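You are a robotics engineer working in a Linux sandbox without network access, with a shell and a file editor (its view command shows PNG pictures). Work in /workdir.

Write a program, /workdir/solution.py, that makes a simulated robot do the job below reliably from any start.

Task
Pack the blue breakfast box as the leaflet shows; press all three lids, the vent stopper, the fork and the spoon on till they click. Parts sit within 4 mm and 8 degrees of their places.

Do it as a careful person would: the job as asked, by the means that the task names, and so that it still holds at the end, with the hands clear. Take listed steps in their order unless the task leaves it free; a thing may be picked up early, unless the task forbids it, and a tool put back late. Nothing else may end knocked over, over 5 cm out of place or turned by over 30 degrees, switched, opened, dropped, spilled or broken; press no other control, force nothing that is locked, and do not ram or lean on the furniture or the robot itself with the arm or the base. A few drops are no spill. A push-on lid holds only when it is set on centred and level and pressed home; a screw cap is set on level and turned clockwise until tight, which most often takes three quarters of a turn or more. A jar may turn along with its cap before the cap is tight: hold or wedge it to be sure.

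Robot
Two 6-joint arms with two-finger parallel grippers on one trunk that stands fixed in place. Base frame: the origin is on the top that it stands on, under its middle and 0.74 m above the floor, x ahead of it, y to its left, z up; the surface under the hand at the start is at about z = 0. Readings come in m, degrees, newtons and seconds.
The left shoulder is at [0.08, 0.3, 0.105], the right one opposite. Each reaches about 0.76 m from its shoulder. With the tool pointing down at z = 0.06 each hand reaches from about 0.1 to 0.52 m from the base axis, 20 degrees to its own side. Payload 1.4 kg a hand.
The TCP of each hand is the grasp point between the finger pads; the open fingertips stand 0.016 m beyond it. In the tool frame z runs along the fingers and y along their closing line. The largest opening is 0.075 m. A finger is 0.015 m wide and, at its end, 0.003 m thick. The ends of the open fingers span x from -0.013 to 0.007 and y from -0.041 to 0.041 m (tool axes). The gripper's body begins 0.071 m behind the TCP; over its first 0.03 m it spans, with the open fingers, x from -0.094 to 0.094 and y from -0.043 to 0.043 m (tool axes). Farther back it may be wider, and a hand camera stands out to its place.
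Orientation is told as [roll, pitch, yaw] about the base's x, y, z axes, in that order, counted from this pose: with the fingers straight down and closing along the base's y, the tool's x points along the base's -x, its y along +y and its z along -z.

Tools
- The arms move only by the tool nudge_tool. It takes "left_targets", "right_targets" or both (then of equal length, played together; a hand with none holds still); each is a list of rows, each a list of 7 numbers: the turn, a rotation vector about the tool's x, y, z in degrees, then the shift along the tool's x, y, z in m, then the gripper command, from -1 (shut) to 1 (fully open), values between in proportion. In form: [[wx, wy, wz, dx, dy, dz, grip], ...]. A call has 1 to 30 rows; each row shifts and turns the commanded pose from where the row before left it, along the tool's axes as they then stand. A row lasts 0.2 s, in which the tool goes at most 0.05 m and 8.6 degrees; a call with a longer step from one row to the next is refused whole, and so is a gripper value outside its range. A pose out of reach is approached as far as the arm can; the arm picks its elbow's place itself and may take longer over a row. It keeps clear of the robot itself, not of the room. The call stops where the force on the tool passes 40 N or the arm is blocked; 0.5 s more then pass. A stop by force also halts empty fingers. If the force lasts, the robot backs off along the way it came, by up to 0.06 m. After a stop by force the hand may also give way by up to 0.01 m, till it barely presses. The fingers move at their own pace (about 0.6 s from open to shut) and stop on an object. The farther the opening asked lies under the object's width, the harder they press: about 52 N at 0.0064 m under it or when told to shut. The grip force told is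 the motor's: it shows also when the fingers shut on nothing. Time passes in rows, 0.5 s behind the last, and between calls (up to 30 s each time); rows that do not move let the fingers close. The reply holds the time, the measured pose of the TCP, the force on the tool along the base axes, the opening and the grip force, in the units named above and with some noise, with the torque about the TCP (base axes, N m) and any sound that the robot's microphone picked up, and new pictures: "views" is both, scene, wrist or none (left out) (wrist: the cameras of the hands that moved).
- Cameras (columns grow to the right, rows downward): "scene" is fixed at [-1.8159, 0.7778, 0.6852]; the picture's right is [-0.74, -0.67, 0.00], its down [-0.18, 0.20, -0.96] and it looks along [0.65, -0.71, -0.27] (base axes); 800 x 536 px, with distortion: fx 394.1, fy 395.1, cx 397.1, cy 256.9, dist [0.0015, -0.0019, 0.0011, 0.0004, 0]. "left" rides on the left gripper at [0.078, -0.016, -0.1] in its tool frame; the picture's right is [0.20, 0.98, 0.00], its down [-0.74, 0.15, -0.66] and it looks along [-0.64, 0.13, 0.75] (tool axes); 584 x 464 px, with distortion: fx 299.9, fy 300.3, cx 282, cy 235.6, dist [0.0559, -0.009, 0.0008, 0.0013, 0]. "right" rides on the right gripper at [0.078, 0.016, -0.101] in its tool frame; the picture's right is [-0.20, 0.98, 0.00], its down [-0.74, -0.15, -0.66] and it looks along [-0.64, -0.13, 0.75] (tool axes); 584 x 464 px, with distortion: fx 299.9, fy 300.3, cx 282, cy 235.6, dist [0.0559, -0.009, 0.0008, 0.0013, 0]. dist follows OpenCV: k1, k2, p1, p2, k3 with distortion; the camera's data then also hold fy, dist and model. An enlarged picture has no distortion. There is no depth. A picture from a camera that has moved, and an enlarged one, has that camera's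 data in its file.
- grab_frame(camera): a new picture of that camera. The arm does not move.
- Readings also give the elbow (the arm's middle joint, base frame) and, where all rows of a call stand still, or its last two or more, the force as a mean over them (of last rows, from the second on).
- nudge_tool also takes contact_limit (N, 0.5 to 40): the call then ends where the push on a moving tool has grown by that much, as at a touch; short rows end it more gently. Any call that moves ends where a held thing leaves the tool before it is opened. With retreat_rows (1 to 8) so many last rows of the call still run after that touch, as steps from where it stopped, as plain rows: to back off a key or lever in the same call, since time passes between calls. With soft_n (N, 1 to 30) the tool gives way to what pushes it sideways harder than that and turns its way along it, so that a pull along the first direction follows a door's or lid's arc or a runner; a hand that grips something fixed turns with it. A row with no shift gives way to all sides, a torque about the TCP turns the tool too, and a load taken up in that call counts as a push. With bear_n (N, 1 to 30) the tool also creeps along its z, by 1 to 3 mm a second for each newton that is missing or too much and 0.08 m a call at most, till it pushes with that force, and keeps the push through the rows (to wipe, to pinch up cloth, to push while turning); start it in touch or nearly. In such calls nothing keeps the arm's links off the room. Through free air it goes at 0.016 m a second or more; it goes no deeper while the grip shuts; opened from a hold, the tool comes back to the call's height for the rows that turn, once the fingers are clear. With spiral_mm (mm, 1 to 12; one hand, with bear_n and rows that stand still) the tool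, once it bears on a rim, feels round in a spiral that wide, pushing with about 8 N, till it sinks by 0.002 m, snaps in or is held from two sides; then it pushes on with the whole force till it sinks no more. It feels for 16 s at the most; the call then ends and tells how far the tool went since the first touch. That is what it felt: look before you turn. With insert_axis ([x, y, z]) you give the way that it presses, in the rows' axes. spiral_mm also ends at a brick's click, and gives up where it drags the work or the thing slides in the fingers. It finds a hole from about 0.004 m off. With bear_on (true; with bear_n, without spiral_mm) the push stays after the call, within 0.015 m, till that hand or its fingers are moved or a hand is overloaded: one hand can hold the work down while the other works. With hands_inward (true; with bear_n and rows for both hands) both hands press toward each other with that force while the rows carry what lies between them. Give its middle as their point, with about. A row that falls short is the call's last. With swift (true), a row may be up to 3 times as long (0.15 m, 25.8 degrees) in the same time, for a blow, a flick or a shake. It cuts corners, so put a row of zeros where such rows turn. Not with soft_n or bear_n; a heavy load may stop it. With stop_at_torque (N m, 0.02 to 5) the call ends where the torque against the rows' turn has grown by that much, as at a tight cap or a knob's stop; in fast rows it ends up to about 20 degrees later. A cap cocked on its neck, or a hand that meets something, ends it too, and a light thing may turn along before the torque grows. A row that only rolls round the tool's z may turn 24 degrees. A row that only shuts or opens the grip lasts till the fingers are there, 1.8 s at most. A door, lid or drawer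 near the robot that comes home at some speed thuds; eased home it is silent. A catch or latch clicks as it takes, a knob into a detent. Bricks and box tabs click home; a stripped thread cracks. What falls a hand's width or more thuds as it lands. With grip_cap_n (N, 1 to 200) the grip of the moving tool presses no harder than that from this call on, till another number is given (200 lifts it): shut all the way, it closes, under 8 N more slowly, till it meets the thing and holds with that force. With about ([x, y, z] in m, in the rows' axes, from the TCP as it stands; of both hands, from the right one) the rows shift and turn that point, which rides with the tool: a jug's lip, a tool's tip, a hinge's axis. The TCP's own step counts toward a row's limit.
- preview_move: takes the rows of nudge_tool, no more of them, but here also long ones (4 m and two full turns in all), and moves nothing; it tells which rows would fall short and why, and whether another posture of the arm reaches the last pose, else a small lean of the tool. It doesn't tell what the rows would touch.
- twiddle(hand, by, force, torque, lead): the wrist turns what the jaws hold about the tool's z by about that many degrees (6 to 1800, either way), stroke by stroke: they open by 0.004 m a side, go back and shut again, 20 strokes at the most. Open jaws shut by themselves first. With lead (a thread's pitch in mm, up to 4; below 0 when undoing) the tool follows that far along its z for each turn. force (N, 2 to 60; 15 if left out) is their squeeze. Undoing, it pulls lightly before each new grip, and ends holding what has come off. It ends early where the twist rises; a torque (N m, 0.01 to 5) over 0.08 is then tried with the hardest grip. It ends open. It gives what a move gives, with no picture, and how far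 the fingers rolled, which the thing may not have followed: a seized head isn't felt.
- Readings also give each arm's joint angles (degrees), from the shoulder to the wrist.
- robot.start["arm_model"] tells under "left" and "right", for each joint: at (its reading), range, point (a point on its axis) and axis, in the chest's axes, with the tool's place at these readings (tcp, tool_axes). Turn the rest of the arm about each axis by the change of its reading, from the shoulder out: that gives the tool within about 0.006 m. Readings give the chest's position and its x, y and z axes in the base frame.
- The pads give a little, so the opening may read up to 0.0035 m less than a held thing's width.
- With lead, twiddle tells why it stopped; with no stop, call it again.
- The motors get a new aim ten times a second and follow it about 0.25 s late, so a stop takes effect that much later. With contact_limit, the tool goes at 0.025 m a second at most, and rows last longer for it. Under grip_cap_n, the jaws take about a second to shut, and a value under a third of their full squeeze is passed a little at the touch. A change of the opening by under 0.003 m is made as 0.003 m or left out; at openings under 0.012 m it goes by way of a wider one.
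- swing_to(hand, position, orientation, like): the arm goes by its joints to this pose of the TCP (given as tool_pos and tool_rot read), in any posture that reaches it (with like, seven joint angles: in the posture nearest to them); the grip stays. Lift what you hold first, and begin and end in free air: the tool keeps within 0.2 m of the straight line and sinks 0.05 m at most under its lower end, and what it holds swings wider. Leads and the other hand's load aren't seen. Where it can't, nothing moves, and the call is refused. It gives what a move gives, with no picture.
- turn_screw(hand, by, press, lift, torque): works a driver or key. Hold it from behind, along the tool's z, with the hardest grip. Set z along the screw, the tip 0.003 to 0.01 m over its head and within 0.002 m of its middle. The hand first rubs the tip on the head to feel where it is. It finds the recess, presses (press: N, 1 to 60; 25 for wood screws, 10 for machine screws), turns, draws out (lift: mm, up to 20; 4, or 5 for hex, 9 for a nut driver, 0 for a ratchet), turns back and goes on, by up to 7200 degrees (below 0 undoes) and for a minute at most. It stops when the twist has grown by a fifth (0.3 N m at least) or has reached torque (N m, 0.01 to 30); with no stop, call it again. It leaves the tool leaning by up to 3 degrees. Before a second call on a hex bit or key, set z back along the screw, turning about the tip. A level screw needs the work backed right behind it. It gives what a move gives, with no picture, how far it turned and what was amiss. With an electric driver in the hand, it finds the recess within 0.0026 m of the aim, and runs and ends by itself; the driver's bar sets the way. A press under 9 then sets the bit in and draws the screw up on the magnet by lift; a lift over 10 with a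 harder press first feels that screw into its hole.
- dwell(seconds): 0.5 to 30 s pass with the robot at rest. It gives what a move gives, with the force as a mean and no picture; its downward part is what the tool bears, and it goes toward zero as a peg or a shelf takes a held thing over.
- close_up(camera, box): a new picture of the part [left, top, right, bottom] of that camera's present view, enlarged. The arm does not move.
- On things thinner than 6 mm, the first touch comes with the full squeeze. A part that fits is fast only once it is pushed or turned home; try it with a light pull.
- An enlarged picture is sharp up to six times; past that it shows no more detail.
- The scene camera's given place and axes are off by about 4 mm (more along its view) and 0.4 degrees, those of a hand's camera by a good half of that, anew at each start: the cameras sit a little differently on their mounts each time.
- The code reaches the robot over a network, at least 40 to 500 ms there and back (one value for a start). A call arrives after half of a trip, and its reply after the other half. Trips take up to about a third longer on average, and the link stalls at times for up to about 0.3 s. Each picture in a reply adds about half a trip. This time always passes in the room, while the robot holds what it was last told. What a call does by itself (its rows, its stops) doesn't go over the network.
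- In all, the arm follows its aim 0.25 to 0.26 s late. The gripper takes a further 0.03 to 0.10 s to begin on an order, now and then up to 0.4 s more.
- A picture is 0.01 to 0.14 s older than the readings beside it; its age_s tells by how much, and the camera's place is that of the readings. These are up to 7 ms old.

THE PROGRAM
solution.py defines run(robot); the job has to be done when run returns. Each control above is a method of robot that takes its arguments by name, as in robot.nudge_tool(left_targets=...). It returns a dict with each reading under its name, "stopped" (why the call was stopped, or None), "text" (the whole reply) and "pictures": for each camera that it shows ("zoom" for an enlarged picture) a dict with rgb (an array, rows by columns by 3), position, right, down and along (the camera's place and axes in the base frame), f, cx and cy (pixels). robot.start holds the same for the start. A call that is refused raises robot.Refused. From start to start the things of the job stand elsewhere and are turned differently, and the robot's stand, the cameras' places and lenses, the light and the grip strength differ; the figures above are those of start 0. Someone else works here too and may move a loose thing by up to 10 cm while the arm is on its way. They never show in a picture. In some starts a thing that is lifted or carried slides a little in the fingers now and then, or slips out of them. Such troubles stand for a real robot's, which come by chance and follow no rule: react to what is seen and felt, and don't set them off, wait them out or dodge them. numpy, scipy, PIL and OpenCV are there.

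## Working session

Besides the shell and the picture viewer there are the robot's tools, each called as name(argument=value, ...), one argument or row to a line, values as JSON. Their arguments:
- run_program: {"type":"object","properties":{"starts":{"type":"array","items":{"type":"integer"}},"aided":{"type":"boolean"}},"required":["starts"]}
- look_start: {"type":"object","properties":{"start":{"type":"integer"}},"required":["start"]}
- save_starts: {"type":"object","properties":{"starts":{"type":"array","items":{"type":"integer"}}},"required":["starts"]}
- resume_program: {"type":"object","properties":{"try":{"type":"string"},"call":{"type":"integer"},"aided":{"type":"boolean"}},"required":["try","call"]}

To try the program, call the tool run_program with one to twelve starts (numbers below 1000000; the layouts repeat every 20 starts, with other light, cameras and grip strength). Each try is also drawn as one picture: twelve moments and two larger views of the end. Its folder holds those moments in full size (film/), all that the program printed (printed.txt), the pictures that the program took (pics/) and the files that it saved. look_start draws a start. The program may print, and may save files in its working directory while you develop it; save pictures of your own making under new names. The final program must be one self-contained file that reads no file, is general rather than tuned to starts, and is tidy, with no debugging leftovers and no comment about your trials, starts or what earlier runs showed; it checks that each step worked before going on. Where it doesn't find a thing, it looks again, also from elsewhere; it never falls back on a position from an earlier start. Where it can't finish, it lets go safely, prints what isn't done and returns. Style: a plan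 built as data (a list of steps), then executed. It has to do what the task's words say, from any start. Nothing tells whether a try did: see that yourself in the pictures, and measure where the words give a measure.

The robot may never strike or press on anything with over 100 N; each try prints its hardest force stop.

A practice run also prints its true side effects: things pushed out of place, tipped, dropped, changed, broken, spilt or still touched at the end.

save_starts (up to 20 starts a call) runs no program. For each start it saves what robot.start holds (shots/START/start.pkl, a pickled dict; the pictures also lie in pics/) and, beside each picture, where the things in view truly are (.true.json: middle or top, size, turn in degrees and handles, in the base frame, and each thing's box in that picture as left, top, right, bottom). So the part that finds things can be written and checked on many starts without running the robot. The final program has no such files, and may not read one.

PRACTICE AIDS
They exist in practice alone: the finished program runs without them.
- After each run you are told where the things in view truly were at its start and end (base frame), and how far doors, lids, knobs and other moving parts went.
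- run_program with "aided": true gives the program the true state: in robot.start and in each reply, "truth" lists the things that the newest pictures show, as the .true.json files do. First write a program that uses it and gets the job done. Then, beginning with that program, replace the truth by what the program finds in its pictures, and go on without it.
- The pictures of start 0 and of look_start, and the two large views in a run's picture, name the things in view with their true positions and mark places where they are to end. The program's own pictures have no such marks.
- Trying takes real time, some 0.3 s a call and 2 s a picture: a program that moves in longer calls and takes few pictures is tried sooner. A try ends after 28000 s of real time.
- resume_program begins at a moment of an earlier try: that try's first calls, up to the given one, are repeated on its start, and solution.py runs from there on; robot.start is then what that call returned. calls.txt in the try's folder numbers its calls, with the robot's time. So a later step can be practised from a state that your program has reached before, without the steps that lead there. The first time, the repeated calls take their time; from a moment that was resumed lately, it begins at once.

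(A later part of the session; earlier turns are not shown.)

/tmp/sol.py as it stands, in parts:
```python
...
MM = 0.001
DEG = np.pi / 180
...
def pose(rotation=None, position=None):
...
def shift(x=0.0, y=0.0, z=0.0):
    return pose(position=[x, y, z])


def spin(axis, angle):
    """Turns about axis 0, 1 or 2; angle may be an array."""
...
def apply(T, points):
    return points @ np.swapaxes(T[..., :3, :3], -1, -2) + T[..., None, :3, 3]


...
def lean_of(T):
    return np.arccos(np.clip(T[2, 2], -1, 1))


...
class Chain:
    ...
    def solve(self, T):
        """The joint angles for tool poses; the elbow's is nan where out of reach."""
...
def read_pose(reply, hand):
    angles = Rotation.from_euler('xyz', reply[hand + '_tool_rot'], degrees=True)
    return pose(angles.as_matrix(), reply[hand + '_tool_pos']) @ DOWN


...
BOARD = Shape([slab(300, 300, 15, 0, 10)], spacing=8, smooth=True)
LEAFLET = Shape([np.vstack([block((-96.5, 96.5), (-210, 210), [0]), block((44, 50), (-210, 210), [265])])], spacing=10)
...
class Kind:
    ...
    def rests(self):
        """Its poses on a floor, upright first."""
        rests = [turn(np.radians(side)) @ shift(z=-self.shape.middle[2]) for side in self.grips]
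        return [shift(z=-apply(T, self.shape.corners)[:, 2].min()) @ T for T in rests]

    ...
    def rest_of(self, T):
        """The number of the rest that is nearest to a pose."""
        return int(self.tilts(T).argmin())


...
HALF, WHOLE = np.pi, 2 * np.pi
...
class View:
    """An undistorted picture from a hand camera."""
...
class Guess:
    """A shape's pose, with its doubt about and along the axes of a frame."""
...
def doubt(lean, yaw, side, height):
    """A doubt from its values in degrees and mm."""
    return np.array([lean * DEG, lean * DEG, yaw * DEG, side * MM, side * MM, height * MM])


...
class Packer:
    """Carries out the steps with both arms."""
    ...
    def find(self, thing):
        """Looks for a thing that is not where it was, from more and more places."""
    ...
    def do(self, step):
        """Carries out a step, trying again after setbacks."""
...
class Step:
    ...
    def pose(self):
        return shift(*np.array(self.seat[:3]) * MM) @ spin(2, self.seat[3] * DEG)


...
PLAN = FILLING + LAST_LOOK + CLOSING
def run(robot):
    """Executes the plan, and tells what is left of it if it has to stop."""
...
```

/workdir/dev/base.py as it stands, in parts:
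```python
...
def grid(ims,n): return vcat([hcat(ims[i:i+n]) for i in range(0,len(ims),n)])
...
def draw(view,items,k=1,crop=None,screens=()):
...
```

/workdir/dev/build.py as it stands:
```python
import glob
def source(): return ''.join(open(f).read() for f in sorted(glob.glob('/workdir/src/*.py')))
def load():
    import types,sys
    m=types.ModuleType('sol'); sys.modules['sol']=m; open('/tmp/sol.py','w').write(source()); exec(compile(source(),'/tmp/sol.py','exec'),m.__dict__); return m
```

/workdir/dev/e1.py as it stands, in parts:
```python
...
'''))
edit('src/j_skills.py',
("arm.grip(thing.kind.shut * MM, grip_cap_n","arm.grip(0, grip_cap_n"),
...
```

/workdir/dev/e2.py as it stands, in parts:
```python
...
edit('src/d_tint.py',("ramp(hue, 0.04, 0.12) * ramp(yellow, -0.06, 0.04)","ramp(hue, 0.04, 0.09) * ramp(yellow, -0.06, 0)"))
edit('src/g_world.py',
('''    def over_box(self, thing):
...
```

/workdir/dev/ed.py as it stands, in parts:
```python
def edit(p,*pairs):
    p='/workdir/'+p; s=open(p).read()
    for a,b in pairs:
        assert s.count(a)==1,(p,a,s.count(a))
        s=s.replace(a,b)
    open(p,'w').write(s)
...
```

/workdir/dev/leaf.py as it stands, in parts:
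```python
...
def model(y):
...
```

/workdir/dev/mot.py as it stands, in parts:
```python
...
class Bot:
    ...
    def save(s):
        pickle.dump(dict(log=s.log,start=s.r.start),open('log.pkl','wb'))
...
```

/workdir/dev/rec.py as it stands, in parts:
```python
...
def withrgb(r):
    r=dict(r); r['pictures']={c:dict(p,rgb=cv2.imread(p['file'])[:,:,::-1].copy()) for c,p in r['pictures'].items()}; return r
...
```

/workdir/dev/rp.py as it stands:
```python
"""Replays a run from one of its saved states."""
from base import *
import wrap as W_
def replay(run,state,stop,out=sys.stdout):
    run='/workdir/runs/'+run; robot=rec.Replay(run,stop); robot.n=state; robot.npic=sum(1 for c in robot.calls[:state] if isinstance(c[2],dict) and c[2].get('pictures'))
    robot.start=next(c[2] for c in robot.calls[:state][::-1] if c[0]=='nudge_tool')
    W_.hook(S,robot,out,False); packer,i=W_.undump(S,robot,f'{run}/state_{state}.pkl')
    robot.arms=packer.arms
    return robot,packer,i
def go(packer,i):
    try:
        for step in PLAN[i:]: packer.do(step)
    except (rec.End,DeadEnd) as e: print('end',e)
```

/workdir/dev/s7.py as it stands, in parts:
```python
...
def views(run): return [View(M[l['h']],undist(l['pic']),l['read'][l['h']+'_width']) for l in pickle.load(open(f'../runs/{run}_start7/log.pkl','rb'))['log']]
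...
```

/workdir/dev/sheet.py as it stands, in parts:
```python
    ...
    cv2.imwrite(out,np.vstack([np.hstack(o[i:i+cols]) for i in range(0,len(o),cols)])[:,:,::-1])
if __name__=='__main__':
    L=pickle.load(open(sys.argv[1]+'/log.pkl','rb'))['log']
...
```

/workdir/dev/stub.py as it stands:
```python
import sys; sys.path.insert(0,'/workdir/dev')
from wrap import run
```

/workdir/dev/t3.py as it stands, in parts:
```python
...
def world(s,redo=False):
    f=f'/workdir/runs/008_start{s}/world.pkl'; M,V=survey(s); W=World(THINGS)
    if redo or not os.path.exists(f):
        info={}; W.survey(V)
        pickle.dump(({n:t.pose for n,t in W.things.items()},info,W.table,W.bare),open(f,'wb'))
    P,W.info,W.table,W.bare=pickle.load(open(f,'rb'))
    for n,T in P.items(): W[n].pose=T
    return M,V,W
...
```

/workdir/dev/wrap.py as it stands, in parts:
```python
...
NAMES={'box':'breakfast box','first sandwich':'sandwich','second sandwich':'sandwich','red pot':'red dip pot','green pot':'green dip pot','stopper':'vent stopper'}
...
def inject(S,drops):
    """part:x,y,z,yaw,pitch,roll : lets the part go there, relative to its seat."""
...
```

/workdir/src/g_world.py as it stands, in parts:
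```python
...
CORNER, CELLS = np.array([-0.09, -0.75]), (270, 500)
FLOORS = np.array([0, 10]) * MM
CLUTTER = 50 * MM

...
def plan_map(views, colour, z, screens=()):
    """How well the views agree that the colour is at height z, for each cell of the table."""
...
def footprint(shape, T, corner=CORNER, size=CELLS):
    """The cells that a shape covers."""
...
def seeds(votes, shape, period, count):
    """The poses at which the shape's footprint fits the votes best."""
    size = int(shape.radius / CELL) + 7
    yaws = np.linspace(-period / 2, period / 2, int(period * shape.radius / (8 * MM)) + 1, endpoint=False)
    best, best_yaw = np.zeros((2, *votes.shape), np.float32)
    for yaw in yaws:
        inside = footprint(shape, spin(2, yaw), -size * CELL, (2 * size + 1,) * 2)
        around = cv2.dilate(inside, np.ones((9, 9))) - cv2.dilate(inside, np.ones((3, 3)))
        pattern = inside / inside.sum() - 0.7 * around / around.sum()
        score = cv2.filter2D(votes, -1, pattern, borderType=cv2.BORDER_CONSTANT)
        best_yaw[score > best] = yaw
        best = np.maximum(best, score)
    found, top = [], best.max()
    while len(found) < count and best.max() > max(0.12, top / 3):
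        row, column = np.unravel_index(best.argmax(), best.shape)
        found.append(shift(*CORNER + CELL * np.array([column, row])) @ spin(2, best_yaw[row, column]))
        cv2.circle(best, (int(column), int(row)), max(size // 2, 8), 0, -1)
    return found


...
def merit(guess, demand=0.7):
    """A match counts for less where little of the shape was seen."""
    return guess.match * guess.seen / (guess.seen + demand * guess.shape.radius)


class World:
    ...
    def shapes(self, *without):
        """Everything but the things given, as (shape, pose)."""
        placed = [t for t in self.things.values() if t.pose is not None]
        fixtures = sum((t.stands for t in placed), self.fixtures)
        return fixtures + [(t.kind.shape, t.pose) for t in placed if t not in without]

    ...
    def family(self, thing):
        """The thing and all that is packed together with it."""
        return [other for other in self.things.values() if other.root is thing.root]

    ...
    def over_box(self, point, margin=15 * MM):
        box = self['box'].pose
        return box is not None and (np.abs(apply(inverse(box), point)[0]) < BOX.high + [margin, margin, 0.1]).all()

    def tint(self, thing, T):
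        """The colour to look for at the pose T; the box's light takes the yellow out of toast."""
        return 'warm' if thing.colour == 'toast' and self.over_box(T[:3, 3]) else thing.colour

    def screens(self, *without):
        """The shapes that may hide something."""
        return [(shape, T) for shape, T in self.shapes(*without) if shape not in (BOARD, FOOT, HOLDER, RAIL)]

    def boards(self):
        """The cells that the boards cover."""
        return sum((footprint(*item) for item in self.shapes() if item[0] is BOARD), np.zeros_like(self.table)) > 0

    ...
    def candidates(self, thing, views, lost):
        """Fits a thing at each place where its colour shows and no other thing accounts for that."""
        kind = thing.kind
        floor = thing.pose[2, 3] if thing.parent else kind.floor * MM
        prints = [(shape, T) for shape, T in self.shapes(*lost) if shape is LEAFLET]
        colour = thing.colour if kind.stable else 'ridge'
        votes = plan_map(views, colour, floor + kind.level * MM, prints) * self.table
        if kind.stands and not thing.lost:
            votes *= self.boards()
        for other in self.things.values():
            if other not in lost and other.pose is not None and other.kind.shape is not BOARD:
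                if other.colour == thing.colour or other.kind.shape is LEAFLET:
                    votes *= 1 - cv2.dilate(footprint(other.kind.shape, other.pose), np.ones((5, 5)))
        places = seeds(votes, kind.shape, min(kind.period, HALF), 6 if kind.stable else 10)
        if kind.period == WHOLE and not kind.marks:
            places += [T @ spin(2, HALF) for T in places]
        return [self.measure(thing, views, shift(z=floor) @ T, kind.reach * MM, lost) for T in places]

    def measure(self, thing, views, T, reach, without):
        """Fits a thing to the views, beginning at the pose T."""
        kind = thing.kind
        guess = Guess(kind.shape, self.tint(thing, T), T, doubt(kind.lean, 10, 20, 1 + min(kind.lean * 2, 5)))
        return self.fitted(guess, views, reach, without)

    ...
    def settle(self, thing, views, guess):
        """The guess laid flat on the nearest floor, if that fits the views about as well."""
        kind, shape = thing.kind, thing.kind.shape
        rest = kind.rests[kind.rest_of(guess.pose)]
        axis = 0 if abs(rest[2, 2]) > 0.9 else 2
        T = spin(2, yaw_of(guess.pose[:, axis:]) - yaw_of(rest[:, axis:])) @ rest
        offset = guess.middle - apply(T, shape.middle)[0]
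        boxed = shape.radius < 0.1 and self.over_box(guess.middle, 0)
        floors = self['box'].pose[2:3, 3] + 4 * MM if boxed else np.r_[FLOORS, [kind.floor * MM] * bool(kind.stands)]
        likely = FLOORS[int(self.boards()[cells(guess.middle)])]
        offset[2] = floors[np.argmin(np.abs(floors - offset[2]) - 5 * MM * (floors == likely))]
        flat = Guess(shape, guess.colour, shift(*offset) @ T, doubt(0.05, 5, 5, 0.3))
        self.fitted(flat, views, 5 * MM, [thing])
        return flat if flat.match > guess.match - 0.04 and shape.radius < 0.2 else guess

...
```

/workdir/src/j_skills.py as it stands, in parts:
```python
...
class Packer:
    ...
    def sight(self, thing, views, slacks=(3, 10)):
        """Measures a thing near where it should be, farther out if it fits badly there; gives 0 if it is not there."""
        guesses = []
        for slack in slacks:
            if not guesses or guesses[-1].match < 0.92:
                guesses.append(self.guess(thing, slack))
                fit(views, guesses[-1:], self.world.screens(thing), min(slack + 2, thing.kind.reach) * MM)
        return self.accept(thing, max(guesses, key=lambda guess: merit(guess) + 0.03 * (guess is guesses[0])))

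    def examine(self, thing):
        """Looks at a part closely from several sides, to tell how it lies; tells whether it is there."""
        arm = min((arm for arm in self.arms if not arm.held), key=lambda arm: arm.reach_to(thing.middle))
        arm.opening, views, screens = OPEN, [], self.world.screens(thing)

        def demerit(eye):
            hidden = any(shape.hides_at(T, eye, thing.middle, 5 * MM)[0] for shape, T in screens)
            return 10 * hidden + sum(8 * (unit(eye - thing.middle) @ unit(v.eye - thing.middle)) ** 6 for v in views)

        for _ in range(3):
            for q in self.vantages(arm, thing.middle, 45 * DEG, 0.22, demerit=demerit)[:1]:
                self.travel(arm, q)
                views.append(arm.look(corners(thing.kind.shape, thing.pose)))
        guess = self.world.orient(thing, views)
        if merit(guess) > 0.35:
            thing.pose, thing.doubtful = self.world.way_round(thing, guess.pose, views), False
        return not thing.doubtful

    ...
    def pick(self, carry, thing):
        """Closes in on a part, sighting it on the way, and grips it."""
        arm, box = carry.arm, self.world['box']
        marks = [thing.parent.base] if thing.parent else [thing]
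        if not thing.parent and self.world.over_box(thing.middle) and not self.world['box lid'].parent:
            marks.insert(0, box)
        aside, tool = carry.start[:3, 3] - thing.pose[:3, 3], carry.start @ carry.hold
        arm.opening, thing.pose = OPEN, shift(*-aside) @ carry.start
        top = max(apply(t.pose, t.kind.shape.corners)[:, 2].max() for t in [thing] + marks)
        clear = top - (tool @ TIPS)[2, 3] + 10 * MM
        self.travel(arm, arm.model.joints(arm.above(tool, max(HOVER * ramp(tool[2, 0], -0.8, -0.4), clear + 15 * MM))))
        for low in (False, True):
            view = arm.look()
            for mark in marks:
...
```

```bash
cd /workdir && cat dev/sh.py dev/base.py dev/rec.py; for r in 507:203 508:281 516:695 511:499; do echo "== $r"; ./lg 151_start${r%:*} ${r#*:} 9999 150 | grep -v '^ *\.' | head -14; done
```

```text
"""sh.py run n1 n2 ... : shows the program's pictures (numbers as in the log, from 1)"""
import sys,glob,cv2,numpy as np
run=sys.argv[1]; fs=sorted(glob.glob(f'/workdir/runs/{run}/pics/*zoom.png'),key=lambda f:int(f.split('/')[-1].split('_')[0]))
import rec,pickle
fs=fs[int('zoom' in pickle.load(open(f'/workdir/runs/{run}/calls.pkl','rb'))['pictures']):]
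ims=[]
for a in sys.argv[2:]:
    im=cv2.imread(fs[int(a)-1]); im=cv2.resize(im,(584,464),interpolation=cv2.INTER_AREA); cv2.putText(im,a,(8,24),0,0.8,(0,255,255),2); ims.append(im)
c=3 if len(ims)>4 else 2
while len(ims)%c: ims.append(ims[0]*0)
out=np.vstack([np.hstack(ims[i:i+c]) for i in range(0,len(ims),c)])
if out.shape[1]>1500: out=cv2.resize(out,None,fx=1500/out.shape[1],fy=1500/out.shape[1],interpolation=cv2.INTER_AREA)
cv2.imwrite('/workdir/v/a.png',out)
import os; os.environ['OMP_NUM_THREADS']=os.environ['OPENBLAS_NUM_THREADS']='1'
import sys,pickle,time,glob,json
import numpy as np,cv2
cv2.setNumThreads(1)
import build,rec; S=build.load()
from sol import *
np.set_printoptions(precision=2,suppress=True,linewidth=200)
SURV=(0,1,2,3,4,5,6,8,9,10,13,15); HANDS=('left','right'); U6=np.r_[[DEG]*3,[MM]*3]
def hcat(ims):
    H=max(i.shape[0] for i in ims); return np.hstack([np.pad(i,((0,H-i.shape[0]),(0,4),(0,0))) for i in ims])
def vcat(ims):
    W=max(i.shape[1] for i in ims); return np.vstack([np.pad(i,((0,4),(0,W-i.shape[1]),(0,0))) for i in ims])
def grid(ims,n): return vcat([hcat(ims[i:i+n]) for i in range(0,len(ims),n)])
def save(im,n='a'): cv2.imwrite(f'/workdir/v/{n}.png',im[:,:,::-1])
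def survey(s,redo=False):
    run=f'/workdir/runs/008_start{s}'; st,calls=rec.load(run); M={h:Model(st,h) for h in HANDS}
    V=[View(M[k['camera']],M[k['camera']].chain.solve(read_pose(p[2],k['camera'])),0.075,rec.withrgb(r)['pictures']['zoom']) for p,(n,k,r) in zip(calls,calls[1:]) if n=='close_up']
    if redo or not os.path.exists(run+'/cal.pkl'):
        t=time.time(); cnt=calibrate([V[:8],V[8:]]); print(s,cnt,'%.1fs'%(time.time()-t))
        pickle.dump(([(m.errors,m.wood) for m in M.values()],[v.camera for v in V]),open(run+'/cal.pkl','wb'))
    E,C=pickle.load(open(run+'/cal.pkl','rb'))
    for m,(e,w) in zip(M.values(),E): m.set(e); m.wood=w
    for v,c in zip(V,C): v.place(c)
    return M,V
def truth(s):
    out={}
    for f in glob.glob(f'/workdir/shots/{s}/pics/*.true.json'):
        for t in json.load(open(f))['things']: out[(t['name'],tuple(t['centre']))]=t
    return list(out.values())
def draw(view,items,k=1,crop=None,screens=()):
    im=view.rgb; x0=y0=0
    if crop is not None:
        p=view.pixels(crop); x0,y0=np.clip(p.min(0)-8,0,view.size-10).astype(int); x1,y1=np.clip(p.max(0)+8,10,view.size).astype(int); im=im[y0:max(y1,y0+9),x0:max(x1,x0+9)]
        if k>20: k=k/max(im.shape[:2])
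    im=cv2.resize(im,None,fx=k,fy=k,interpolation=cv2.INTER_CUBIC)
    for sh,T in items:
        i,o,outer=sh.edges(apply(inverse(T),view.eye)[0]); P=apply(T,sh.points[i]); ok=view.shows(P,list(screens))
        for p,u in zip((view.pixels(P[ok])-[x0,y0]+0.5)*k-0.5,outer[ok]): cv2.circle(im,(int(p[0]*8),int(p[1]*8)),7,(0,255,255) if u else (255,0,255),-1,cv2.LINE_AA,3)
    return im
def survey_of(run):
    run='/workdir/runs/'+run; st,calls=rec.load(run); M={h:Model(st,h) for h in HANDS}; calls=calls[:34]
    V=[View(M[k['camera']],M[k['camera']].chain.solve(read_pose(p[2],k['camera'])),0.075,rec.withrgb(r)['pictures']['zoom']) for p,(n,k,r) in zip(calls,calls[1:]) if n=='close_up'][:16]
    if not os.path.exists(run+'/cal.pkl'):
        calibrate([V[:8],V[8:]]); pickle.dump(([(m.errors,m.wood) for m in M.values()],[v.camera for v in V]),open(run+'/cal.pkl','wb'))
    E,C=pickle.load(open(run+'/cal.pkl','rb'))
    for m,(e,w) in zip(M.values(),E): m.set(e); m.wood=w
    for v,c in zip(V,C): v.place(c); v.calibrated=True
    W=World(THINGS); W.fixtures=[(POLE,M['left'].foot)]+[(FOOT,m.foot@shift(*m.chain.base[:2])) for m in M.values()]
    return W,V
"""Records the robot's replies so that a try can be replayed offline."""
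import pickle,glob,cv2,numpy as np
def strip(r):
    r=dict(r); r['pictures']={c:{k:v for k,v in p.items() if k!='rgb'} for c,p in r.get('pictures',{}).items()}; return r
class Rec:
    def __init__(s,robot):
        s._r=robot; s.Refused=robot.Refused; s.start=robot.start; s.f=open('calls.pkl','wb'); pickle.dump(strip(robot.start),s.f); s.n=0; s.npic=0; s.truth=None
    def __getattr__(s,name):
        def call(**k):
            s.n+=1
            try: r=getattr(s._r,name)(**k)
            except s.Refused as e:
                pickle.dump((name,k,str(e)),s.f); s.f.flush(); raise
            if r.get('pictures'): s.npic+=1; s.truth=r.get('truth')
            pickle.dump((name,k,strip(r)),s.f); s.f.flush(); return r
        return call
def load(run):
    out=[]
    with open(run+'/calls.pkl','rb') as f:
        try:
            while True: out.append(pickle.load(f))
        except (EOFError,pickle.UnpicklingError): pass
    files=sorted(glob.glob(run+'/pics/*_zoom.png'),key=lambda f:int(f.split('/')[-1].split('_')[0])); i=int('zoom' in out[0]['pictures'])
    for name,k,r in out[1:]:
        if isinstance(r,dict) and 'zoom' in r['pictures']:
            r['pictures']['zoom']['file']=files[i] if i<len(files) else None; i+=1
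    return out[0],out[1:]
def withrgb(r):
    r=dict(r); r['pictures']={c:dict(p,rgb=cv2.imread(p['file'])[:,:,::-1].copy()) for c,p in r['pictures'].items()}; return r
class End(BaseException): pass
class Replay:
    class Refused(Exception): pass
    def __init__(s,run,stop=None):
        s.start,s.calls=load(run); s.n=0; s.npic=0; s.stop=stop; s.truth=None; s.arms=[]
    def __getattr__(s,name):
        def call(**k):
            if s.n>=len(s.calls) or (s.stop and s.n>=s.stop): raise End()
            if name=='nudge_tool' and s.calls[s.n][0]!=name: return withrgb(dict(next(c[2] for c in s.calls[:s.n][::-1] if c[0]==name),stopped=None))
            while name=='close_up' and s.calls[s.n][0]=='nudge_tool':
                for a in s.arms: a.reply=s.calls[s.n][2]
                s.n+=1
            if name=='nudge_tool':
                for a in s.arms: a.reply=s.calls[s.n][2]
            nm,kk,r=s.calls[s.n]; s.n+=1
            if nm!=name: raise End(f'call {s.n}: {name} but recorded {nm}')
            if isinstance(r,str): raise s.Refused(r)
            if r.get('pictures'): s.npic+=1; s.truth=r.get('truth')
            return withrgb(r)
        return call
== 507:203
['red_pot_lid:-12,5,40', 'spoon:15,-15,35']
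#203/60 setback DROPPED on purpose
#203/60 find red pot lid
#221/67 allows right [150.2 -111.1 228.2] None
#253/80 allows right [132.5 -103.7 195.2] None
#256/81 allows right [157.1 -72.3 184.6] None
#259/82 allows right [114.1 -461.6 158.7] None
== 508:281
['green_pot_lid:-8,-8,40', 'fork:0,22,35']
#281/73 setback DROPPED on purpose
#281/73 find green pot lid
#287/76 search green pot lid [307.8 -116.5 2.8] 0.000238 m0.41 s139
#287/76 found [307.8 -116.5 2.8] 0.000238
#294/79 orient green pot lid 0 m0.00 s0 90 m0.16 s270 180 m0.72 s10
#304/83 allows right [150.2 -111.2 228.1] None
#324/91 allows left [150.2 111.2 228.1] None
#325/91 allows left [150.2 111.2 228.1] None
#326/91 allows left [150.2 111.2 228.1] None
#339/96 allows right [132.6 -103.8 195.1] None
#342/97 allows right [240.6 -117.9 207.1] None
#356/104 search green pot lid [314.2 -142.1 2.8] 2.93e-05 m0.22 s107
#356/104 found [314.2 -142.1 2.8] 2.93e-05
== 516:695
['red_pot:-60,10,67', 'red_pot_lid:-50,0,40', 'stopper:-20,10,40']
#695/162 setback DROPPED on purpose
#695/162 find stopper
#711/169 allows right [150.3 -111.1 228.2] None
#731/177 allows left [150.2 111.2 228.4] None
#744/182 allows right [132.5 -103.6 195.2] None
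#747/183 allows right [157 -72.1 184.6] None
#750/184 allows right [176.5 -439.7 147.7] None
#774/194 allows left [132.4 103.7 195.3] None
== 511:499
['first_sandwich:-30,10,66', 'second_sandwich:-40,-10,66', 'box_lid:60,-30,30,10']
#499/135 setback DROPPED on purpose
#499/135 find box lid
#503/137 search box lid [432.9 174.3 10 ] 0.00696 m0.51 s1030
#503/137 found [432.9 174.3 10 ] 0.00696
#510/140 orient box lid 0.00383 m0.24 s2351
#510/140 search box lid [279.2 192.6 10 ] 0.000944 m0.40 s605
#510/140 found [279.2 192.6 10 ] 0.000944
#516/143 orient box lid 0.00375 m0.17 s2147
#516/143 search box lid [343.2 -159.5 0 ] 0.00245 m0.20 s889
#516/143 found [343.2 -159.5 0 ] 0.00245
#523/146 orient box lid 0.0018 m0.18 s1168
#526/147 search box lid [312.2 -82.5 10 ] 0.00337 m0.35 s1316
#526/147 found [312.2 -82.5 10 ] 0.00337
```

```bash
cd /workdir && ./py - <<'EOF'
import glob,cv2,numpy as np,pickle
def pic(run,n):
    fs=sorted(glob.glob(f'/workdir/runs/{run}/pics/*zoom.png'),key=lambda f:int(f.split('/')[-1].split('_')[0]))
    fs=fs[int('zoom' in pickle.load(open(f'/workdir/runs/{run}/calls.pkl','rb'))['pictures']):]
    im=cv2.resize(cv2.imread(fs[n-1]),(500,397),interpolation=cv2.INTER_AREA); cv2.putText(im,f'{run[-3:]}/{n}',(8,24),0,0.8,(0,255,255),2); return im
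L=[('151_start507',61),('151_start508',74),('151_start516',163),('151_start511',136),('151_start510',43),('151_start513',52)]
ims=[pic(*l) for l in L]
cv2.imwrite('/workdir/v/a.png',np.vstack([np.hstack(ims[:3]),np.hstack(ims[3:])]))
EOF
for r in 510:121 513:148; do echo "== $r"; ./lg 151_start${r%:*} ${r#*:} 9999 150 | grep -v '^ *\.' | head -14; done
```

```text
== 510:121
['red_pot:-12,-10,67', 'stopper:-60,-20,40', 'spoon:40,20,35']
#121/42 setback DROPPED on purpose
#121/42 find red pot
#127/44 search red pot [297.8 -70.8 7.2] 16.7 m0.92 s125
#127/44 found [297.8 -70.8 7.2] 16.7
#133/47 orient red pot 0.00225 m0.32 s517 90 m0.72 s427 180 m0.38 s446
#133/47 carry red pot None
#133/47 find red pot
#137/49 search red pot [293.5 -63.7 3.5] 0.00125 m0.56 s237
#137/49 found [293.5 -63.7 3.5] 0.00125
#143/52 orient red pot 0.00321 m0.38 s641 90 m0.75 s524 180 m0.37 s571
#143/52 carry red pot None
== 513:148
['green_pot:-25,0,67', 'box_lid:25,15,30', 'fork:20,-10,35']
#148/51 setback DROPPED on purpose
#148/51 find green pot
#152/53 search green pot [365.1 69.3 -3.2] 6.22 m0.90 s135
#152/53 found [365.1 69.3 -3.2] 6.22
#158/56 orient green pot 0.00414 m0.49 s647 90 m0.27 s491 180 m0.78 s465
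#158/56 carry green pot None
#158/56 find green pot
#162/58 search green pot [362.2 63.5 -3.5] 11.4 m0.98 s102
#162/58 found [362.2 63.5 -3.5] 11.4
#168/61 orient green pot 0.00226 m0.58 s557 90 m0.39 s360 180 m0.86 s450
#168/61 carry green pot None
```

View /workdir/v/a.png

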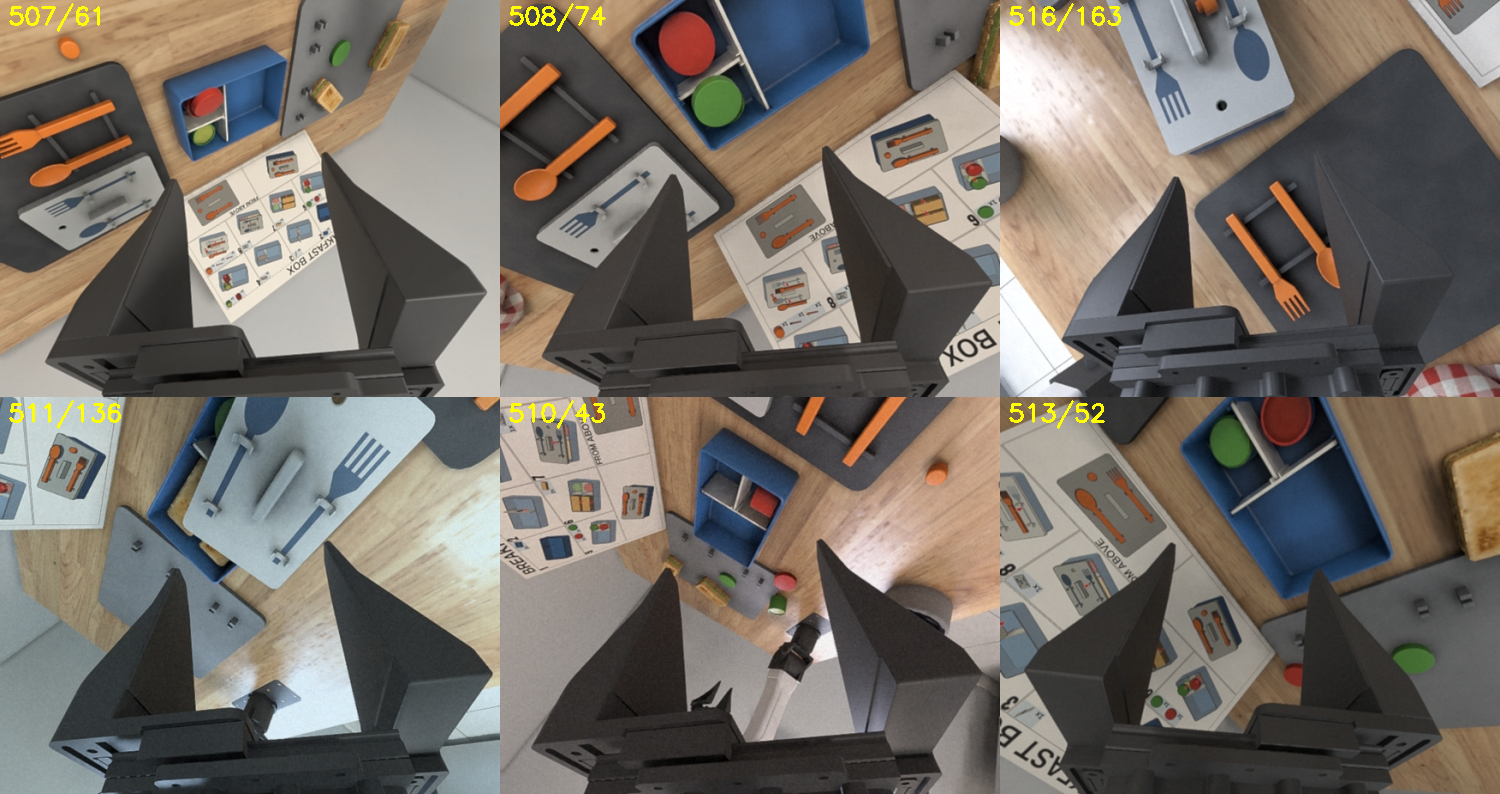

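```bash
cd /workdir && cat dev/ed.py && ./py - <<'EOF'
from ed import *
edit('src/g_world.py',
("""FLOORS = np.array([0, 10]) * MM
""","""FLOORS, PERCHES = np.array([0, 10]) * MM, np.array([36, 52, 66]) * MM
"""),
('''    def tint(self, thing, T):
''','''    def perched(self, thing, T):
        """Whether a loose part at the pose T would lie on top of the box, or of what is in it."""
        points = apply(T, thing.kind.shape.corners)
        return not thing.parent and points[:, 2].min() > 25 * MM and self.over_box(points.mean(0))

    def tint(self, thing, T):
'''),
('''        """Fits a thing at each place where its colour shows and no other thing accounts for that."""
        kind = thing.kind
        floor = thing.pose[2, 3] if thing.parent else kind.floor * MM
        prints = [(shape, T) for shape, T in self.shapes(*lost) if shape is LEAFLET]
        colour = thing.colour if kind.stable else 'ridge'
        votes = plan_map(views, colour, floor + kind.level * MM, prints) * self.table
        if kind.stands and not thing.lost:
            votes *= self.boards()
        for other in self.things.values():
            if other not in lost and other.pose is not None and other.kind.shape is not BOARD:
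                if other.colour == thing.colour or other.kind.shape is LEAFLET:
                    votes *= 1 - cv2.dilate(footprint(other.kind.shape, other.pose), np.ones((5, 5)))
        places = seeds(votes, kind.shape, min(kind.period, HALF), 6 if kind.stable else 10)
        if kind.period == WHOLE and not kind.marks:
            places += [T @ spin(2, HALF) for T in places]
        return [self.measure(thing, views, shift(z=floor) @ T, kind.reach * MM, lost) for T in places]
''','''        """Fits a thing wherever it may be; if it was lost close to the box, it may have fallen on top of that."""
        kind = thing.kind
        known = [t for t in self.things.values() if t not in lost and t.pose is not None and t.kind.shape is not BOARD]
        places = self.places(thing, views, thing.pose[2, 3] if thing.parent else kind.floor * MM, known)
        if thing.taken and not thing.parent and self.over_box(thing.middle * [1, 1, 0], 60 * MM):
            known = [t for t in known if not (t.parent and t.base is self['box'])]
            places += [T for z in PERCHES for T in self.places(thing, views, z, known) if self.perched(thing, T)]
        return [self.measure(thing, views, T, kind.reach * MM, lost) for T in places]

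    def places(self, thing, views, floor, known):
        """Poses on a floor at which a thing's colour shows and none of the known things accounts for that."""
        kind = thing.kind
        prints = [(LEAFLET, other.pose) for other in known if other.kind.shape is LEAFLET]
        votes = plan_map(views, thing.colour if kind.stable else 'ridge', floor + kind.level * MM, prints) * self.table
        if kind.stands and not thing.lost:
            votes *= self.boards()
        for other in known:
            if other.colour == thing.colour or other.kind.shape is LEAFLET:
                votes *= 1 - cv2.dilate(footprint(other.kind.shape, other.pose), np.ones((5, 5)))
        places = [shift(z=floor) @ T for T in seeds(votes, kind.shape, min(kind.period, HALF), 6 if kind.stable else 10)]
        return places + [T @ spin(2, HALF) for T in places if kind.period == WHOLE and not kind.marks]
'''),
('''        kind = thing.kind
        guess = Guess(kind.shape, self.tint(thing, T), T, doubt(kind.lean, 10, 20, 1 + min(kind.lean * 2, 5)))
''','''        lean = 15 if self.perched(thing, T) else thing.kind.lean
        guess = Guess(thing.kind.shape, self.tint(thing, T), T, doubt(lean, 10, 20, 1 + min(lean * 2, 5)))
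'''),
('''        kind, shape = thing.kind, thing.kind.shape
        rest = kind.rests[kind.rest_of(guess.pose)]
''','''        if self.perched(thing, guess.pose):
            return guess
        kind, shape = thing.kind, thing.kind.shape
        rest = kind.rests[kind.rest_of(guess.pose)]
'''))
EOF
cat > dev/perch.py <<'EOF'
"""perch.py run state dropcall : replays up to the drop, then shows what the search finds in the first views."""
from rp import *
import io
def setup(run,state,spec=None):
    robot,packer,i=replay(run,state,None,io.StringIO())
    spec=spec or eval(open(f'/workdir/runs/{run}/log.txt').readline())
    put=S.Packer.put; find=S.Packer.find; W_.inject(S,[s for s in spec if ':' in s]); got=[]
    def stop(p,t):
        if 'DROPPED' in last[0]: got.append(t); raise rec.End()
        return find(p,t)
    last=['']; n0=S.note
    def note(*w): last[0]=str(w) if w[0]=='setback' else last[0]
    S.note=note; S.Packer.find=stop
    try:
        for step in PLAN[i:]: packer.do(step)
    except rec.End as e: pass
    S.Packer.put=put; S.Packer.find=find; S.note=lambda *w:None
    V=[]; n=robot.n; C=robot.calls; rep=None
    for k in range(n,len(C)):
        nm,kk,r=C[k]
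        if nm=='nudge_tool': rep=r
        if nm=='close_up':
            a=next(a for a in packer.arms if a.hand==kk['camera'])
            V.append((View(a.model,a.model.chain.solve(read_pose(rep,a.hand)),rep[a.hand+'_width'],rec.withrgb(r)['pictures']['zoom']),r.get('truth')))
        if len(V)>=14: break
    return packer,got[0],V
if __name__=='__main__':
    ims=[]
    for a in sys.argv[1:]:
        run,state=a.split(':'); packer,thing,V=setup(run,int(state)); W=packer.world; views=[v for v,_ in V]
        nm=W_.NAMES.get(thing.name,thing.name); T=[t for _,tr in V for t in tr or [] if t['name'].endswith(nm)][0]
        print(run,thing.name,'true',np.array(T['centre'])*1000,T['tilt']); before=thing.pose
        for n in (2,3):
            thing.pose=before; t0=time.time()
            G=sorted(W.candidates(thing,views[:n],W.family(thing)),key=lambda g:-merit(g,4))
            print(' views',n,len(G),'cands %.0fs'%(time.time()-t0))
            for g in G[:4]: print('   ',g.middle*1000,'lean %.0f m%.2f s%.0f merit %.2f'%(lean_of(g.pose)/DEG,g.match,g.seen*1000,merit(g,4)))
        ims+=[draw(v,[(thing.kind.shape,G[0].pose)],300,apply(G[0].pose,thing.kind.shape.corners*1.6),W.screens(thing)) for v in views[:3]]
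    save(grid(ims,6))
EOF
time ./py perch.py 151_start507:167 151_start508:225 151_start516:664 151_start511:486
```

```text
def edit(p,*pairs):
    p='/workdir/'+p; s=open(p).read()
    for a,b in pairs:
        assert s.count(a)==1,(p,a,s.count(a))
        s=s.replace(a,b)
    open(p,'w').write(s)
def between(p,start,end,new):
    p='/workdir/'+p; s=open(p).read(); assert s.count(start)==1,(start,s.count(start)); a=s.index(start); b=s.index(end,a+1) if end else len(s)
    open(p,'w').write(s[:a]+new+s[b:])
151_start507 red pot lid true [263. -23.  54.] 23
 views 2 12 cands 1s
    [278.8 -23.4  62.6] lean 22 m0.88 s400 merit 0.66
    [281.4 -18.8  56.3] lean 21 m0.89 s384 merit 0.66
    [279.1 -21.6  61.9] lean 21 m0.88 s403 merit 0.65
    [283.7 -15.7  49.9] lean 20 m0.93 s320 merit 0.65
 views 3 11 cands 1s
    [281.1 -17.5  52.2] lean 21 m0.91 s557 merit 0.73
    [281.  -18.6  52.5] lean 21 m0.90 s558 merit 0.72
    [277.7 -22.3  62.1] lean 21 m0.88 s622 merit 0.72
    [279.2 -20.2  57.8] lean 21 m0.88 s608 merit 0.71
151_start508 green pot lid true [ 317. -136.   51.] 13
 views 2 5 cands 0s
    [ 311.5 -131.7   54.5] lean 12 m0.85 s482 merit 0.66
    [ 311.8 -131.4   50.6] lean 12 m0.86 s448 merit 0.66
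    [ 311.1 -131.9   58. ] lean 12 m0.83 s482 merit 0.65
    [ 312.  -110.4    9.9] lean 3 m0.38 s63 merit 0.12
 views 3 5 cands 0s
    [ 311.5 -131.3   54.2] lean 12 m0.87 s787 merit 0.74
    [ 311.7 -131.    51.6] lean 12 m0.87 s788 merit 0.74
    [ 311.4 -131.4   56.6] lean 12 m0.86 s789 merit 0.73
    [ 309.6 -114.5   13.8] lean 4 m0.41 s160 merit 0.22
151_start516 stopper true [341. -74.  68.] 92
 views 2 5 cands 0s
    [345.5 -72.5  73.5] lean 13 m0.88 s115 merit 0.57
    [347.7 -72.3  63.3] lean 7 m0.82 s120 merit 0.54
    [354.  -39.   10.5] lean 0 m0.00 s0 merit 0.00
    [375.  -75.   10.5] lean 0 m0.00 s0 merit 0.00
 views 3 6 cands 0s
    [344.8 -73.3  73. ] lean 14 m0.83 s220 merit 0.65
    [347.3 -71.9  64.3] lean 6 m0.80 s207 merit 0.62
    [378.  -48.   10.5] lean 0 m0.00 s0 merit 0.00
    [375.  -75.   10.5] lean 0 m0.00 s0 merit 0.00
151_start511 box lid true [ 306. -117.   68.] 6
 views 2 12 cands 2s
    [ 319.8 -118.5   68.2] lean 6 m0.98 s1617 merit 0.75
    [ 319.5 -118.6   70.8] lean 6 m0.97 s1617 merit 0.75
    [ 319.9 -118.6   65.2] lean 6 m0.97 s1598 merit 0.75
    [433.3 176.7  29.8] lean 0 m0.51 s1038 merit 0.35
 views 3 12 cands 3s
    [ 319.8 -118.5   68.2] lean 6 m0.98 s1617 merit 0.75
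    [ 319.5 -118.6   70.8] lean 6 m0.97 s1617 merit 0.75
    [ 319.9 -118.6   65.2] lean 6 m0.97 s1598 merit 0.75
    [437.3 182.1  24.3] lean 1 m0.37 s2003 merit 0.30
real	0m43.486s
user	0m42.007s
sys	0m0.535s
```

```bash
cd /workdir && ./py - <<'EOF'
from ed import *
edit('src/g_world.py',
('''        if self.perched(thing, guess.pose):
            return guess
        kind, shape = thing.kind, thing.kind.shape
''','''        kind, shape, perched = thing.kind, thing.kind.shape, self.perched(thing, guess.pose)
        if perched and not self['box lid'].parent:
            return guess
'''),
('''        boxed = shape.radius < 0.1 and self.over_box(guess.middle, 0)
        floors = self['box'].pose[2:3, 3] + 4 * MM if boxed else np.r_[FLOORS, [kind.floor * MM] * bool(kind.stands)]
''','''        floors = np.r_[FLOORS, [kind.floor * MM] * bool(kind.stands)]
        if shape.radius < 0.1 and self.over_box(guess.middle, 0):
            floors = self['box lid'].pose[2:3, 3] + 11 * MM if perched else self['box'].pose[2:3, 3] + 4 * MM
'''),
('''        places = [shift(z=floor) @ T for T in seeds(votes, kind.shape, min(kind.period, HALF), 6 if kind.stable else 10)]
''','''        places = shift(z=floor) @ seeds(votes, kind.shape, min(kind.period, HALF), 6 if kind.stable else 10)
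'''),
('''        return places + [T @ spin(2, HALF) for T in places if kind.period == WHOLE and not kind.marks]
''','''        return [*places, *(T @ spin(2, HALF) for T in places if kind.period == WHOLE and not kind.marks)]
'''),
('''        cv2.circle(best, (int(column), int(row)), max(size // 2, 8), 0, -1)
    return found
''','''        cv2.circle(best, (int(column), int(row)), max(size // 2, 8), 0, -1)
    return np.reshape(found, (-1, 4, 4))
'''))
edit('src/j_skills.py',
('''                guesses.append(self.guess(thing, slack))
''','''                guesses.append(self.guess(thing, slack))
                if self.world.perched(thing, thing.pose):
                    guesses[-1].doubt = doubt(4, slack, slack, 5)
'''),
('''        arm, box = carry.arm, self.world['box']
        marks = [thing.parent.base] if thing.parent else [thing]
        if not thing.parent and self.world.over_box(thing.middle) and not self.world['box lid'].parent:
''','''        arm, box, lid = carry.arm, self.world['box'], self.world['box lid']
        marks = [thing.parent.base] if thing.parent else [thing]
        if not (thing.parent or lid.parent or thing is lid) and self.world.over_box(thing.middle):
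'''),
('''        if merit(guess) > 0.35:
            thing.pose, thing.doubtful = self.world.way_round''','''        if merit(guess) > (0.5 if self.world.perched(thing, guess.pose) else 0.35):
            thing.pose, thing.doubtful = self.world.way_round'''))
EOF
grep -n "seeds(" src/* dev/*.py | head; ./py perch.py 151_start516:664 && cp dev/stub.py solution.py && cat > dev/resume.txt <<'EOF'
151_start507 167 2 red_pot_lid:-12,5,40 green_pot_lid:10,-10,40
151_start516 664 3 stopper:-20,10,40 fork:0,22,35 spoon:15,-15,35
151_start511 486 1 box_lid:60,-30,30,10
EOF
```

```text
src/g_world.py:88:def seeds(votes, shape, period, count):
src/g_world.py:248:        places = shift(z=floor) @ seeds(votes, kind.shape, min(kind.period, HALF), 6 if kind.stable else 10)
dev/fallback_063.py:858:def seeds(votes, shape, rest, period, count):
dev/fallback_063.py:992:                for T in seeds(votes, kind.shape, np.eye(4), HALF if kind.marks else kind.period, 6)]
dev/fallback_101.py:888:def seeds(votes, shape, period, count):
dev/fallback_101.py:1035:        places = seeds(votes, kind.shape, HALF if kind.marks else kind.period, 6 if kind.stable else 10)
dev/standalone_150.py:908:def seeds(votes, shape, period, count):
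dev/standalone_150.py:1055:        places = seeds(votes, kind.shape, min(kind.period, HALF), 6 if kind.stable else 10)
151_start516 stopper true [341. -74.  68.] 92
 views 2 5 cands 0s
    [345.5 -72.5  73.5] lean 13 m0.88 s115 merit 0.57
    [347.7 -72.3  63.3] lean 7 m0.82 s120 merit 0.54
    [354.  -39.   10.5] lean 0 m0.00 s0 merit 0.00
    [375.  -75.   10.5] lean 0 m0.00 s0 merit 0.00
 views 3 6 cands 0s
    [344.8 -73.3  73. ] lean 14 m0.83 s220 merit 0.65
    [347.3 -71.9  64.3] lean 6 m0.80 s207 merit 0.62
    [378.  -48.   10.5] lean 0 m0.00 s0 merit 0.00
    [375.  -75.   10.5] lean 0 m0.00 s0 merit 0.00
```

resume_program(
  try="151_start507",
  call=167,
  aided=true,
)

```text
start 507: the program ran to its end; ended at 635 s after 147 calls; force stops 0; side effects: none; picture: runs/153_start507/film.png
truly, at the start (base frame, m): blue breakfast box middle [0.305, 0.029, 0.028], turned -91.0 degrees; long divider middle [0.404, 0.228, 0.033], turned -90.0 degrees; green dip pot middle [0.436, 0.117, 0.018], turned 69.0 degrees; red dip pot middle [0.234, 0.395, 0.028], turned -90.0 degrees; toasted sandwich middle [0.404, 0.295, 0.026], turned -135.0 degrees; toasted sandwich middle [0.344, 0.469, 0.026], turned -10.0 degrees; green pot lid middle [0.314, 0.31, 0.015], turned -90.0 degrees; red pot lid middle [0.039, 0.113, 0.005], turned -37.0 degrees; box lid middle [0.404, -0.225, 0.026], turned -90.0 degrees; orange fork middle [0.234, -0.209, 0.023], turned -90.0 degrees; orange spoon middle [0.294, -0.208, 0.023], turned -90.0 degrees; grey packing board middle [0.344, 0.335, 0.013], turned -90.0 degrees; black packing board middle [0.344, -0.255, 0.009], turned -90.0 degrees; napkin middle [0.326, -0.52, 0.024], its own corners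 [[0.333, -0.535, 0.001], [0.389, -0.601, 0.005], [0.402, -0.529, 0.031], [0.207, -0.433, 0.003]], 23% lying open; leaflet middle [0.609, 0.065, 0.133], turned -89.0 degrees; blue cooling board middle [0.384, -0.27, -0.264], turned -90.0 degrees
truly, at the end (base frame, m): blue breakfast box middle [0.305, 0.028, 0.028], turned -91.0 degrees; long divider middle [0.304, 0.006, 0.027], turned -91.0 degrees; short divider middle [0.303, -0.029, 0.027], turned -91.0 degrees; green dip pot middle [0.332, -0.031, 0.022], turned 131.0 degrees; toasted sandwich middle [0.404, 0.295, 0.026], turned -135.0 degrees; toasted sandwich middle [0.344, 0.469, 0.026], turned -10.0 degrees; green pot lid middle [0.332, -0.031, 0.037], turned -152.0 degrees; red pot lid middle [0.272, -0.029, 0.037], turned -55.0 degrees; box lid middle [0.404, -0.225, 0.026], turned -90.0 degrees; orange vent stopper middle [0.165, -0.153, 0.009], turned 146.0 degrees; orange fork middle [0.234, -0.209, 0.023], turned -90.0 degrees; orange spoon middle [0.294, -0.208, 0.023], turned -90.0 degrees; napkin middle [0.326, -0.52, 0.024], its own corners [[0.333, -0.535, 0.001], [0.389, -0.601, 0.005], [0.402, -0.529, 0.031], [0.207, -0.433, 0.003]], 23% lying open; grey packing board middle [0.344, 0.335, 0.013], turned -90.0 degrees; black packing board middle [0.344, -0.255, 0.009], turned -90.0 degrees
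```

resume_program(
  try="151_start516",
  call=664,
  aided=true,
)

```text
start 516: the program ran to its end; ended at 1890 s after 214 calls; force stops 0; side effects: none; picture: runs/154_start516/film.png
truly, at the start (base frame, m): blue breakfast box middle [0.317, -0.078, 0.028], turned -104.0 degrees; long divider middle [0.404, 0.128, 0.033], turned -90.0 degrees; short divider middle [0.259, 0.13, 0.033], turned 0.0 degrees; green dip pot middle [0.175, 0.103, 0.023], turned -60.0 degrees; toasted sandwich middle [0.394, 0.323, 0.026], turned 179.0 degrees; toasted sandwich middle [0.419, 0.218, 0.026], turned 0.0 degrees; green pot lid middle [0.314, 0.21, 0.015], turned -90.0 degrees; red pot lid middle [0.285, 0.391, 0.013], turned 1.0 degrees; box lid middle [0.404, -0.325, 0.026], turned -90.0 degrees; orange fork middle [0.234, -0.309, 0.023], turned -90.0 degrees; orange spoon middle [0.294, -0.308, 0.023], turned -90.0 degrees; black packing board middle [0.344, -0.355, 0.009], turned -90.0 degrees; grey packing board middle [0.344, 0.235, 0.013], turned -90.0 degrees; leaflet middle [0.608, -0.072, 0.133], turned -87.0 degrees; napkin middle [0.326, -0.62, 0.024], its own corners [[0.333, -0.635, 0.001], [0.389, -0.701, 0.005], [0.402, -0.629, 0.031], [0.207, -0.533, 0.003]], 23% lying open
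truly, at the end (base frame, m): blue breakfast box middle [0.317, -0.079, 0.028], turned -104.0 degrees; long divider middle [0.311, -0.101, 0.027], turned -104.0 degrees; toasted sandwich middle [0.299, -0.038, 0.02], turned 77.0 degrees; toasted sandwich middle [0.351, -0.049, 0.02], turned -104.0 degrees; red pot lid middle [0.272, -0.128, 0.037], turned -55.0 degrees; box lid middle [0.317, -0.079, 0.064], turned -104.0 degrees; orange fork middle [0.293, -0.071, 0.069], turned -107.0 degrees; orange spoon middle [0.294, -0.308, 0.023], turned -90.0 degrees; napkin middle [0.326, -0.62, 0.024], its own corners [[0.333, -0.635, 0.001], [0.389, -0.701, 0.005], [0.402, -0.629, 0.031], [0.207, -0.533, 0.003]], 23% lying open; black packing board middle [0.344, -0.355, 0.009], turned -90.0 degrees; grey packing board middle [0.344, 0.235, 0.013], turned -90.0 degrees
Stopped, as the fork is not to be seen. Not done: fork, spoon
```

resume_program(
  try="151_start511",
  call=486,
  aided=true,
)

```text
start 511: the program ran to its end; ended at 1345 s after 64 calls; force stops 0; side effects: none; picture: runs/155_start511/film.png
truly, at the start (base frame, m): blue breakfast box middle [0.343, -0.059, 0.028], turned -98.0 degrees; long divider middle [0.404, 0.128, 0.033], turned -90.0 degrees; short divider middle [0.259, 0.13, 0.033], turned 0.0 degrees; green dip pot middle [0.165, 0.127, 0.018], turned -106.0 degrees; red dip pot middle [0.234, 0.295, 0.028], turned -90.0 degrees; toasted sandwich middle [0.278, 0.374, 0.026], turned -165.0 degrees; toasted sandwich middle [0.475, 0.237, 0.026], turned -1.0 degrees; red pot lid middle [0.115, -0.054, 0.005], turned -138.0 degrees; box lid middle [0.394, -0.329, 0.026], turned -93.0 degrees; orange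 fork middle [0.225, -0.305, 0.023], turned -93.0 degrees; orange spoon middle [0.285, -0.307, 0.023], turned -93.0 degrees; grey packing board middle [0.344, 0.235, 0.013], turned -90.0 degrees; black packing board middle [0.332, -0.356, 0.009], turned -93.0 degrees; leaflet middle [0.609, -0.047, 0.133], turned -90.0 degrees; napkin middle [0.326, -0.62, 0.024], its own corners [[0.333, -0.635, 0.001], [0.389, -0.701, 0.005], [0.402, -0.629, 0.031], [0.207, -0.533, 0.003]], 23% lying open
truly, at the end (base frame, m): blue breakfast box middle [0.346, -0.059, 0.028], turned -98.0 degrees; long divider middle [0.343, -0.08, 0.027], turned -98.0 degrees; short divider middle [0.338, -0.115, 0.027], turned 82.0 degrees; toasted sandwich middle [0.323, -0.019, 0.02], turned 83.0 degrees; toasted sandwich middle [0.378, -0.026, 0.02], turned -98.0 degrees; box lid middle [0.346, -0.059, 0.064], turned -98.0 degrees; orange fork middle [0.225, -0.305, 0.023], turned -93.0 degrees; orange spoon middle [0.285, -0.307, 0.023], turned -93.0 degrees; napkin middle [0.326, -0.62, 0.024], its own corners [[0.333, -0.635, 0.001], [0.389, -0.701, 0.005], [0.402, -0.629, 0.031], [0.207, -0.533, 0.003]], 23% lying open; black packing board middle [0.332, -0.356, 0.009], turned -93.0 degrees; grey packing board middle [0.344, 0.235, 0.013], turned -90.0 degrees
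```

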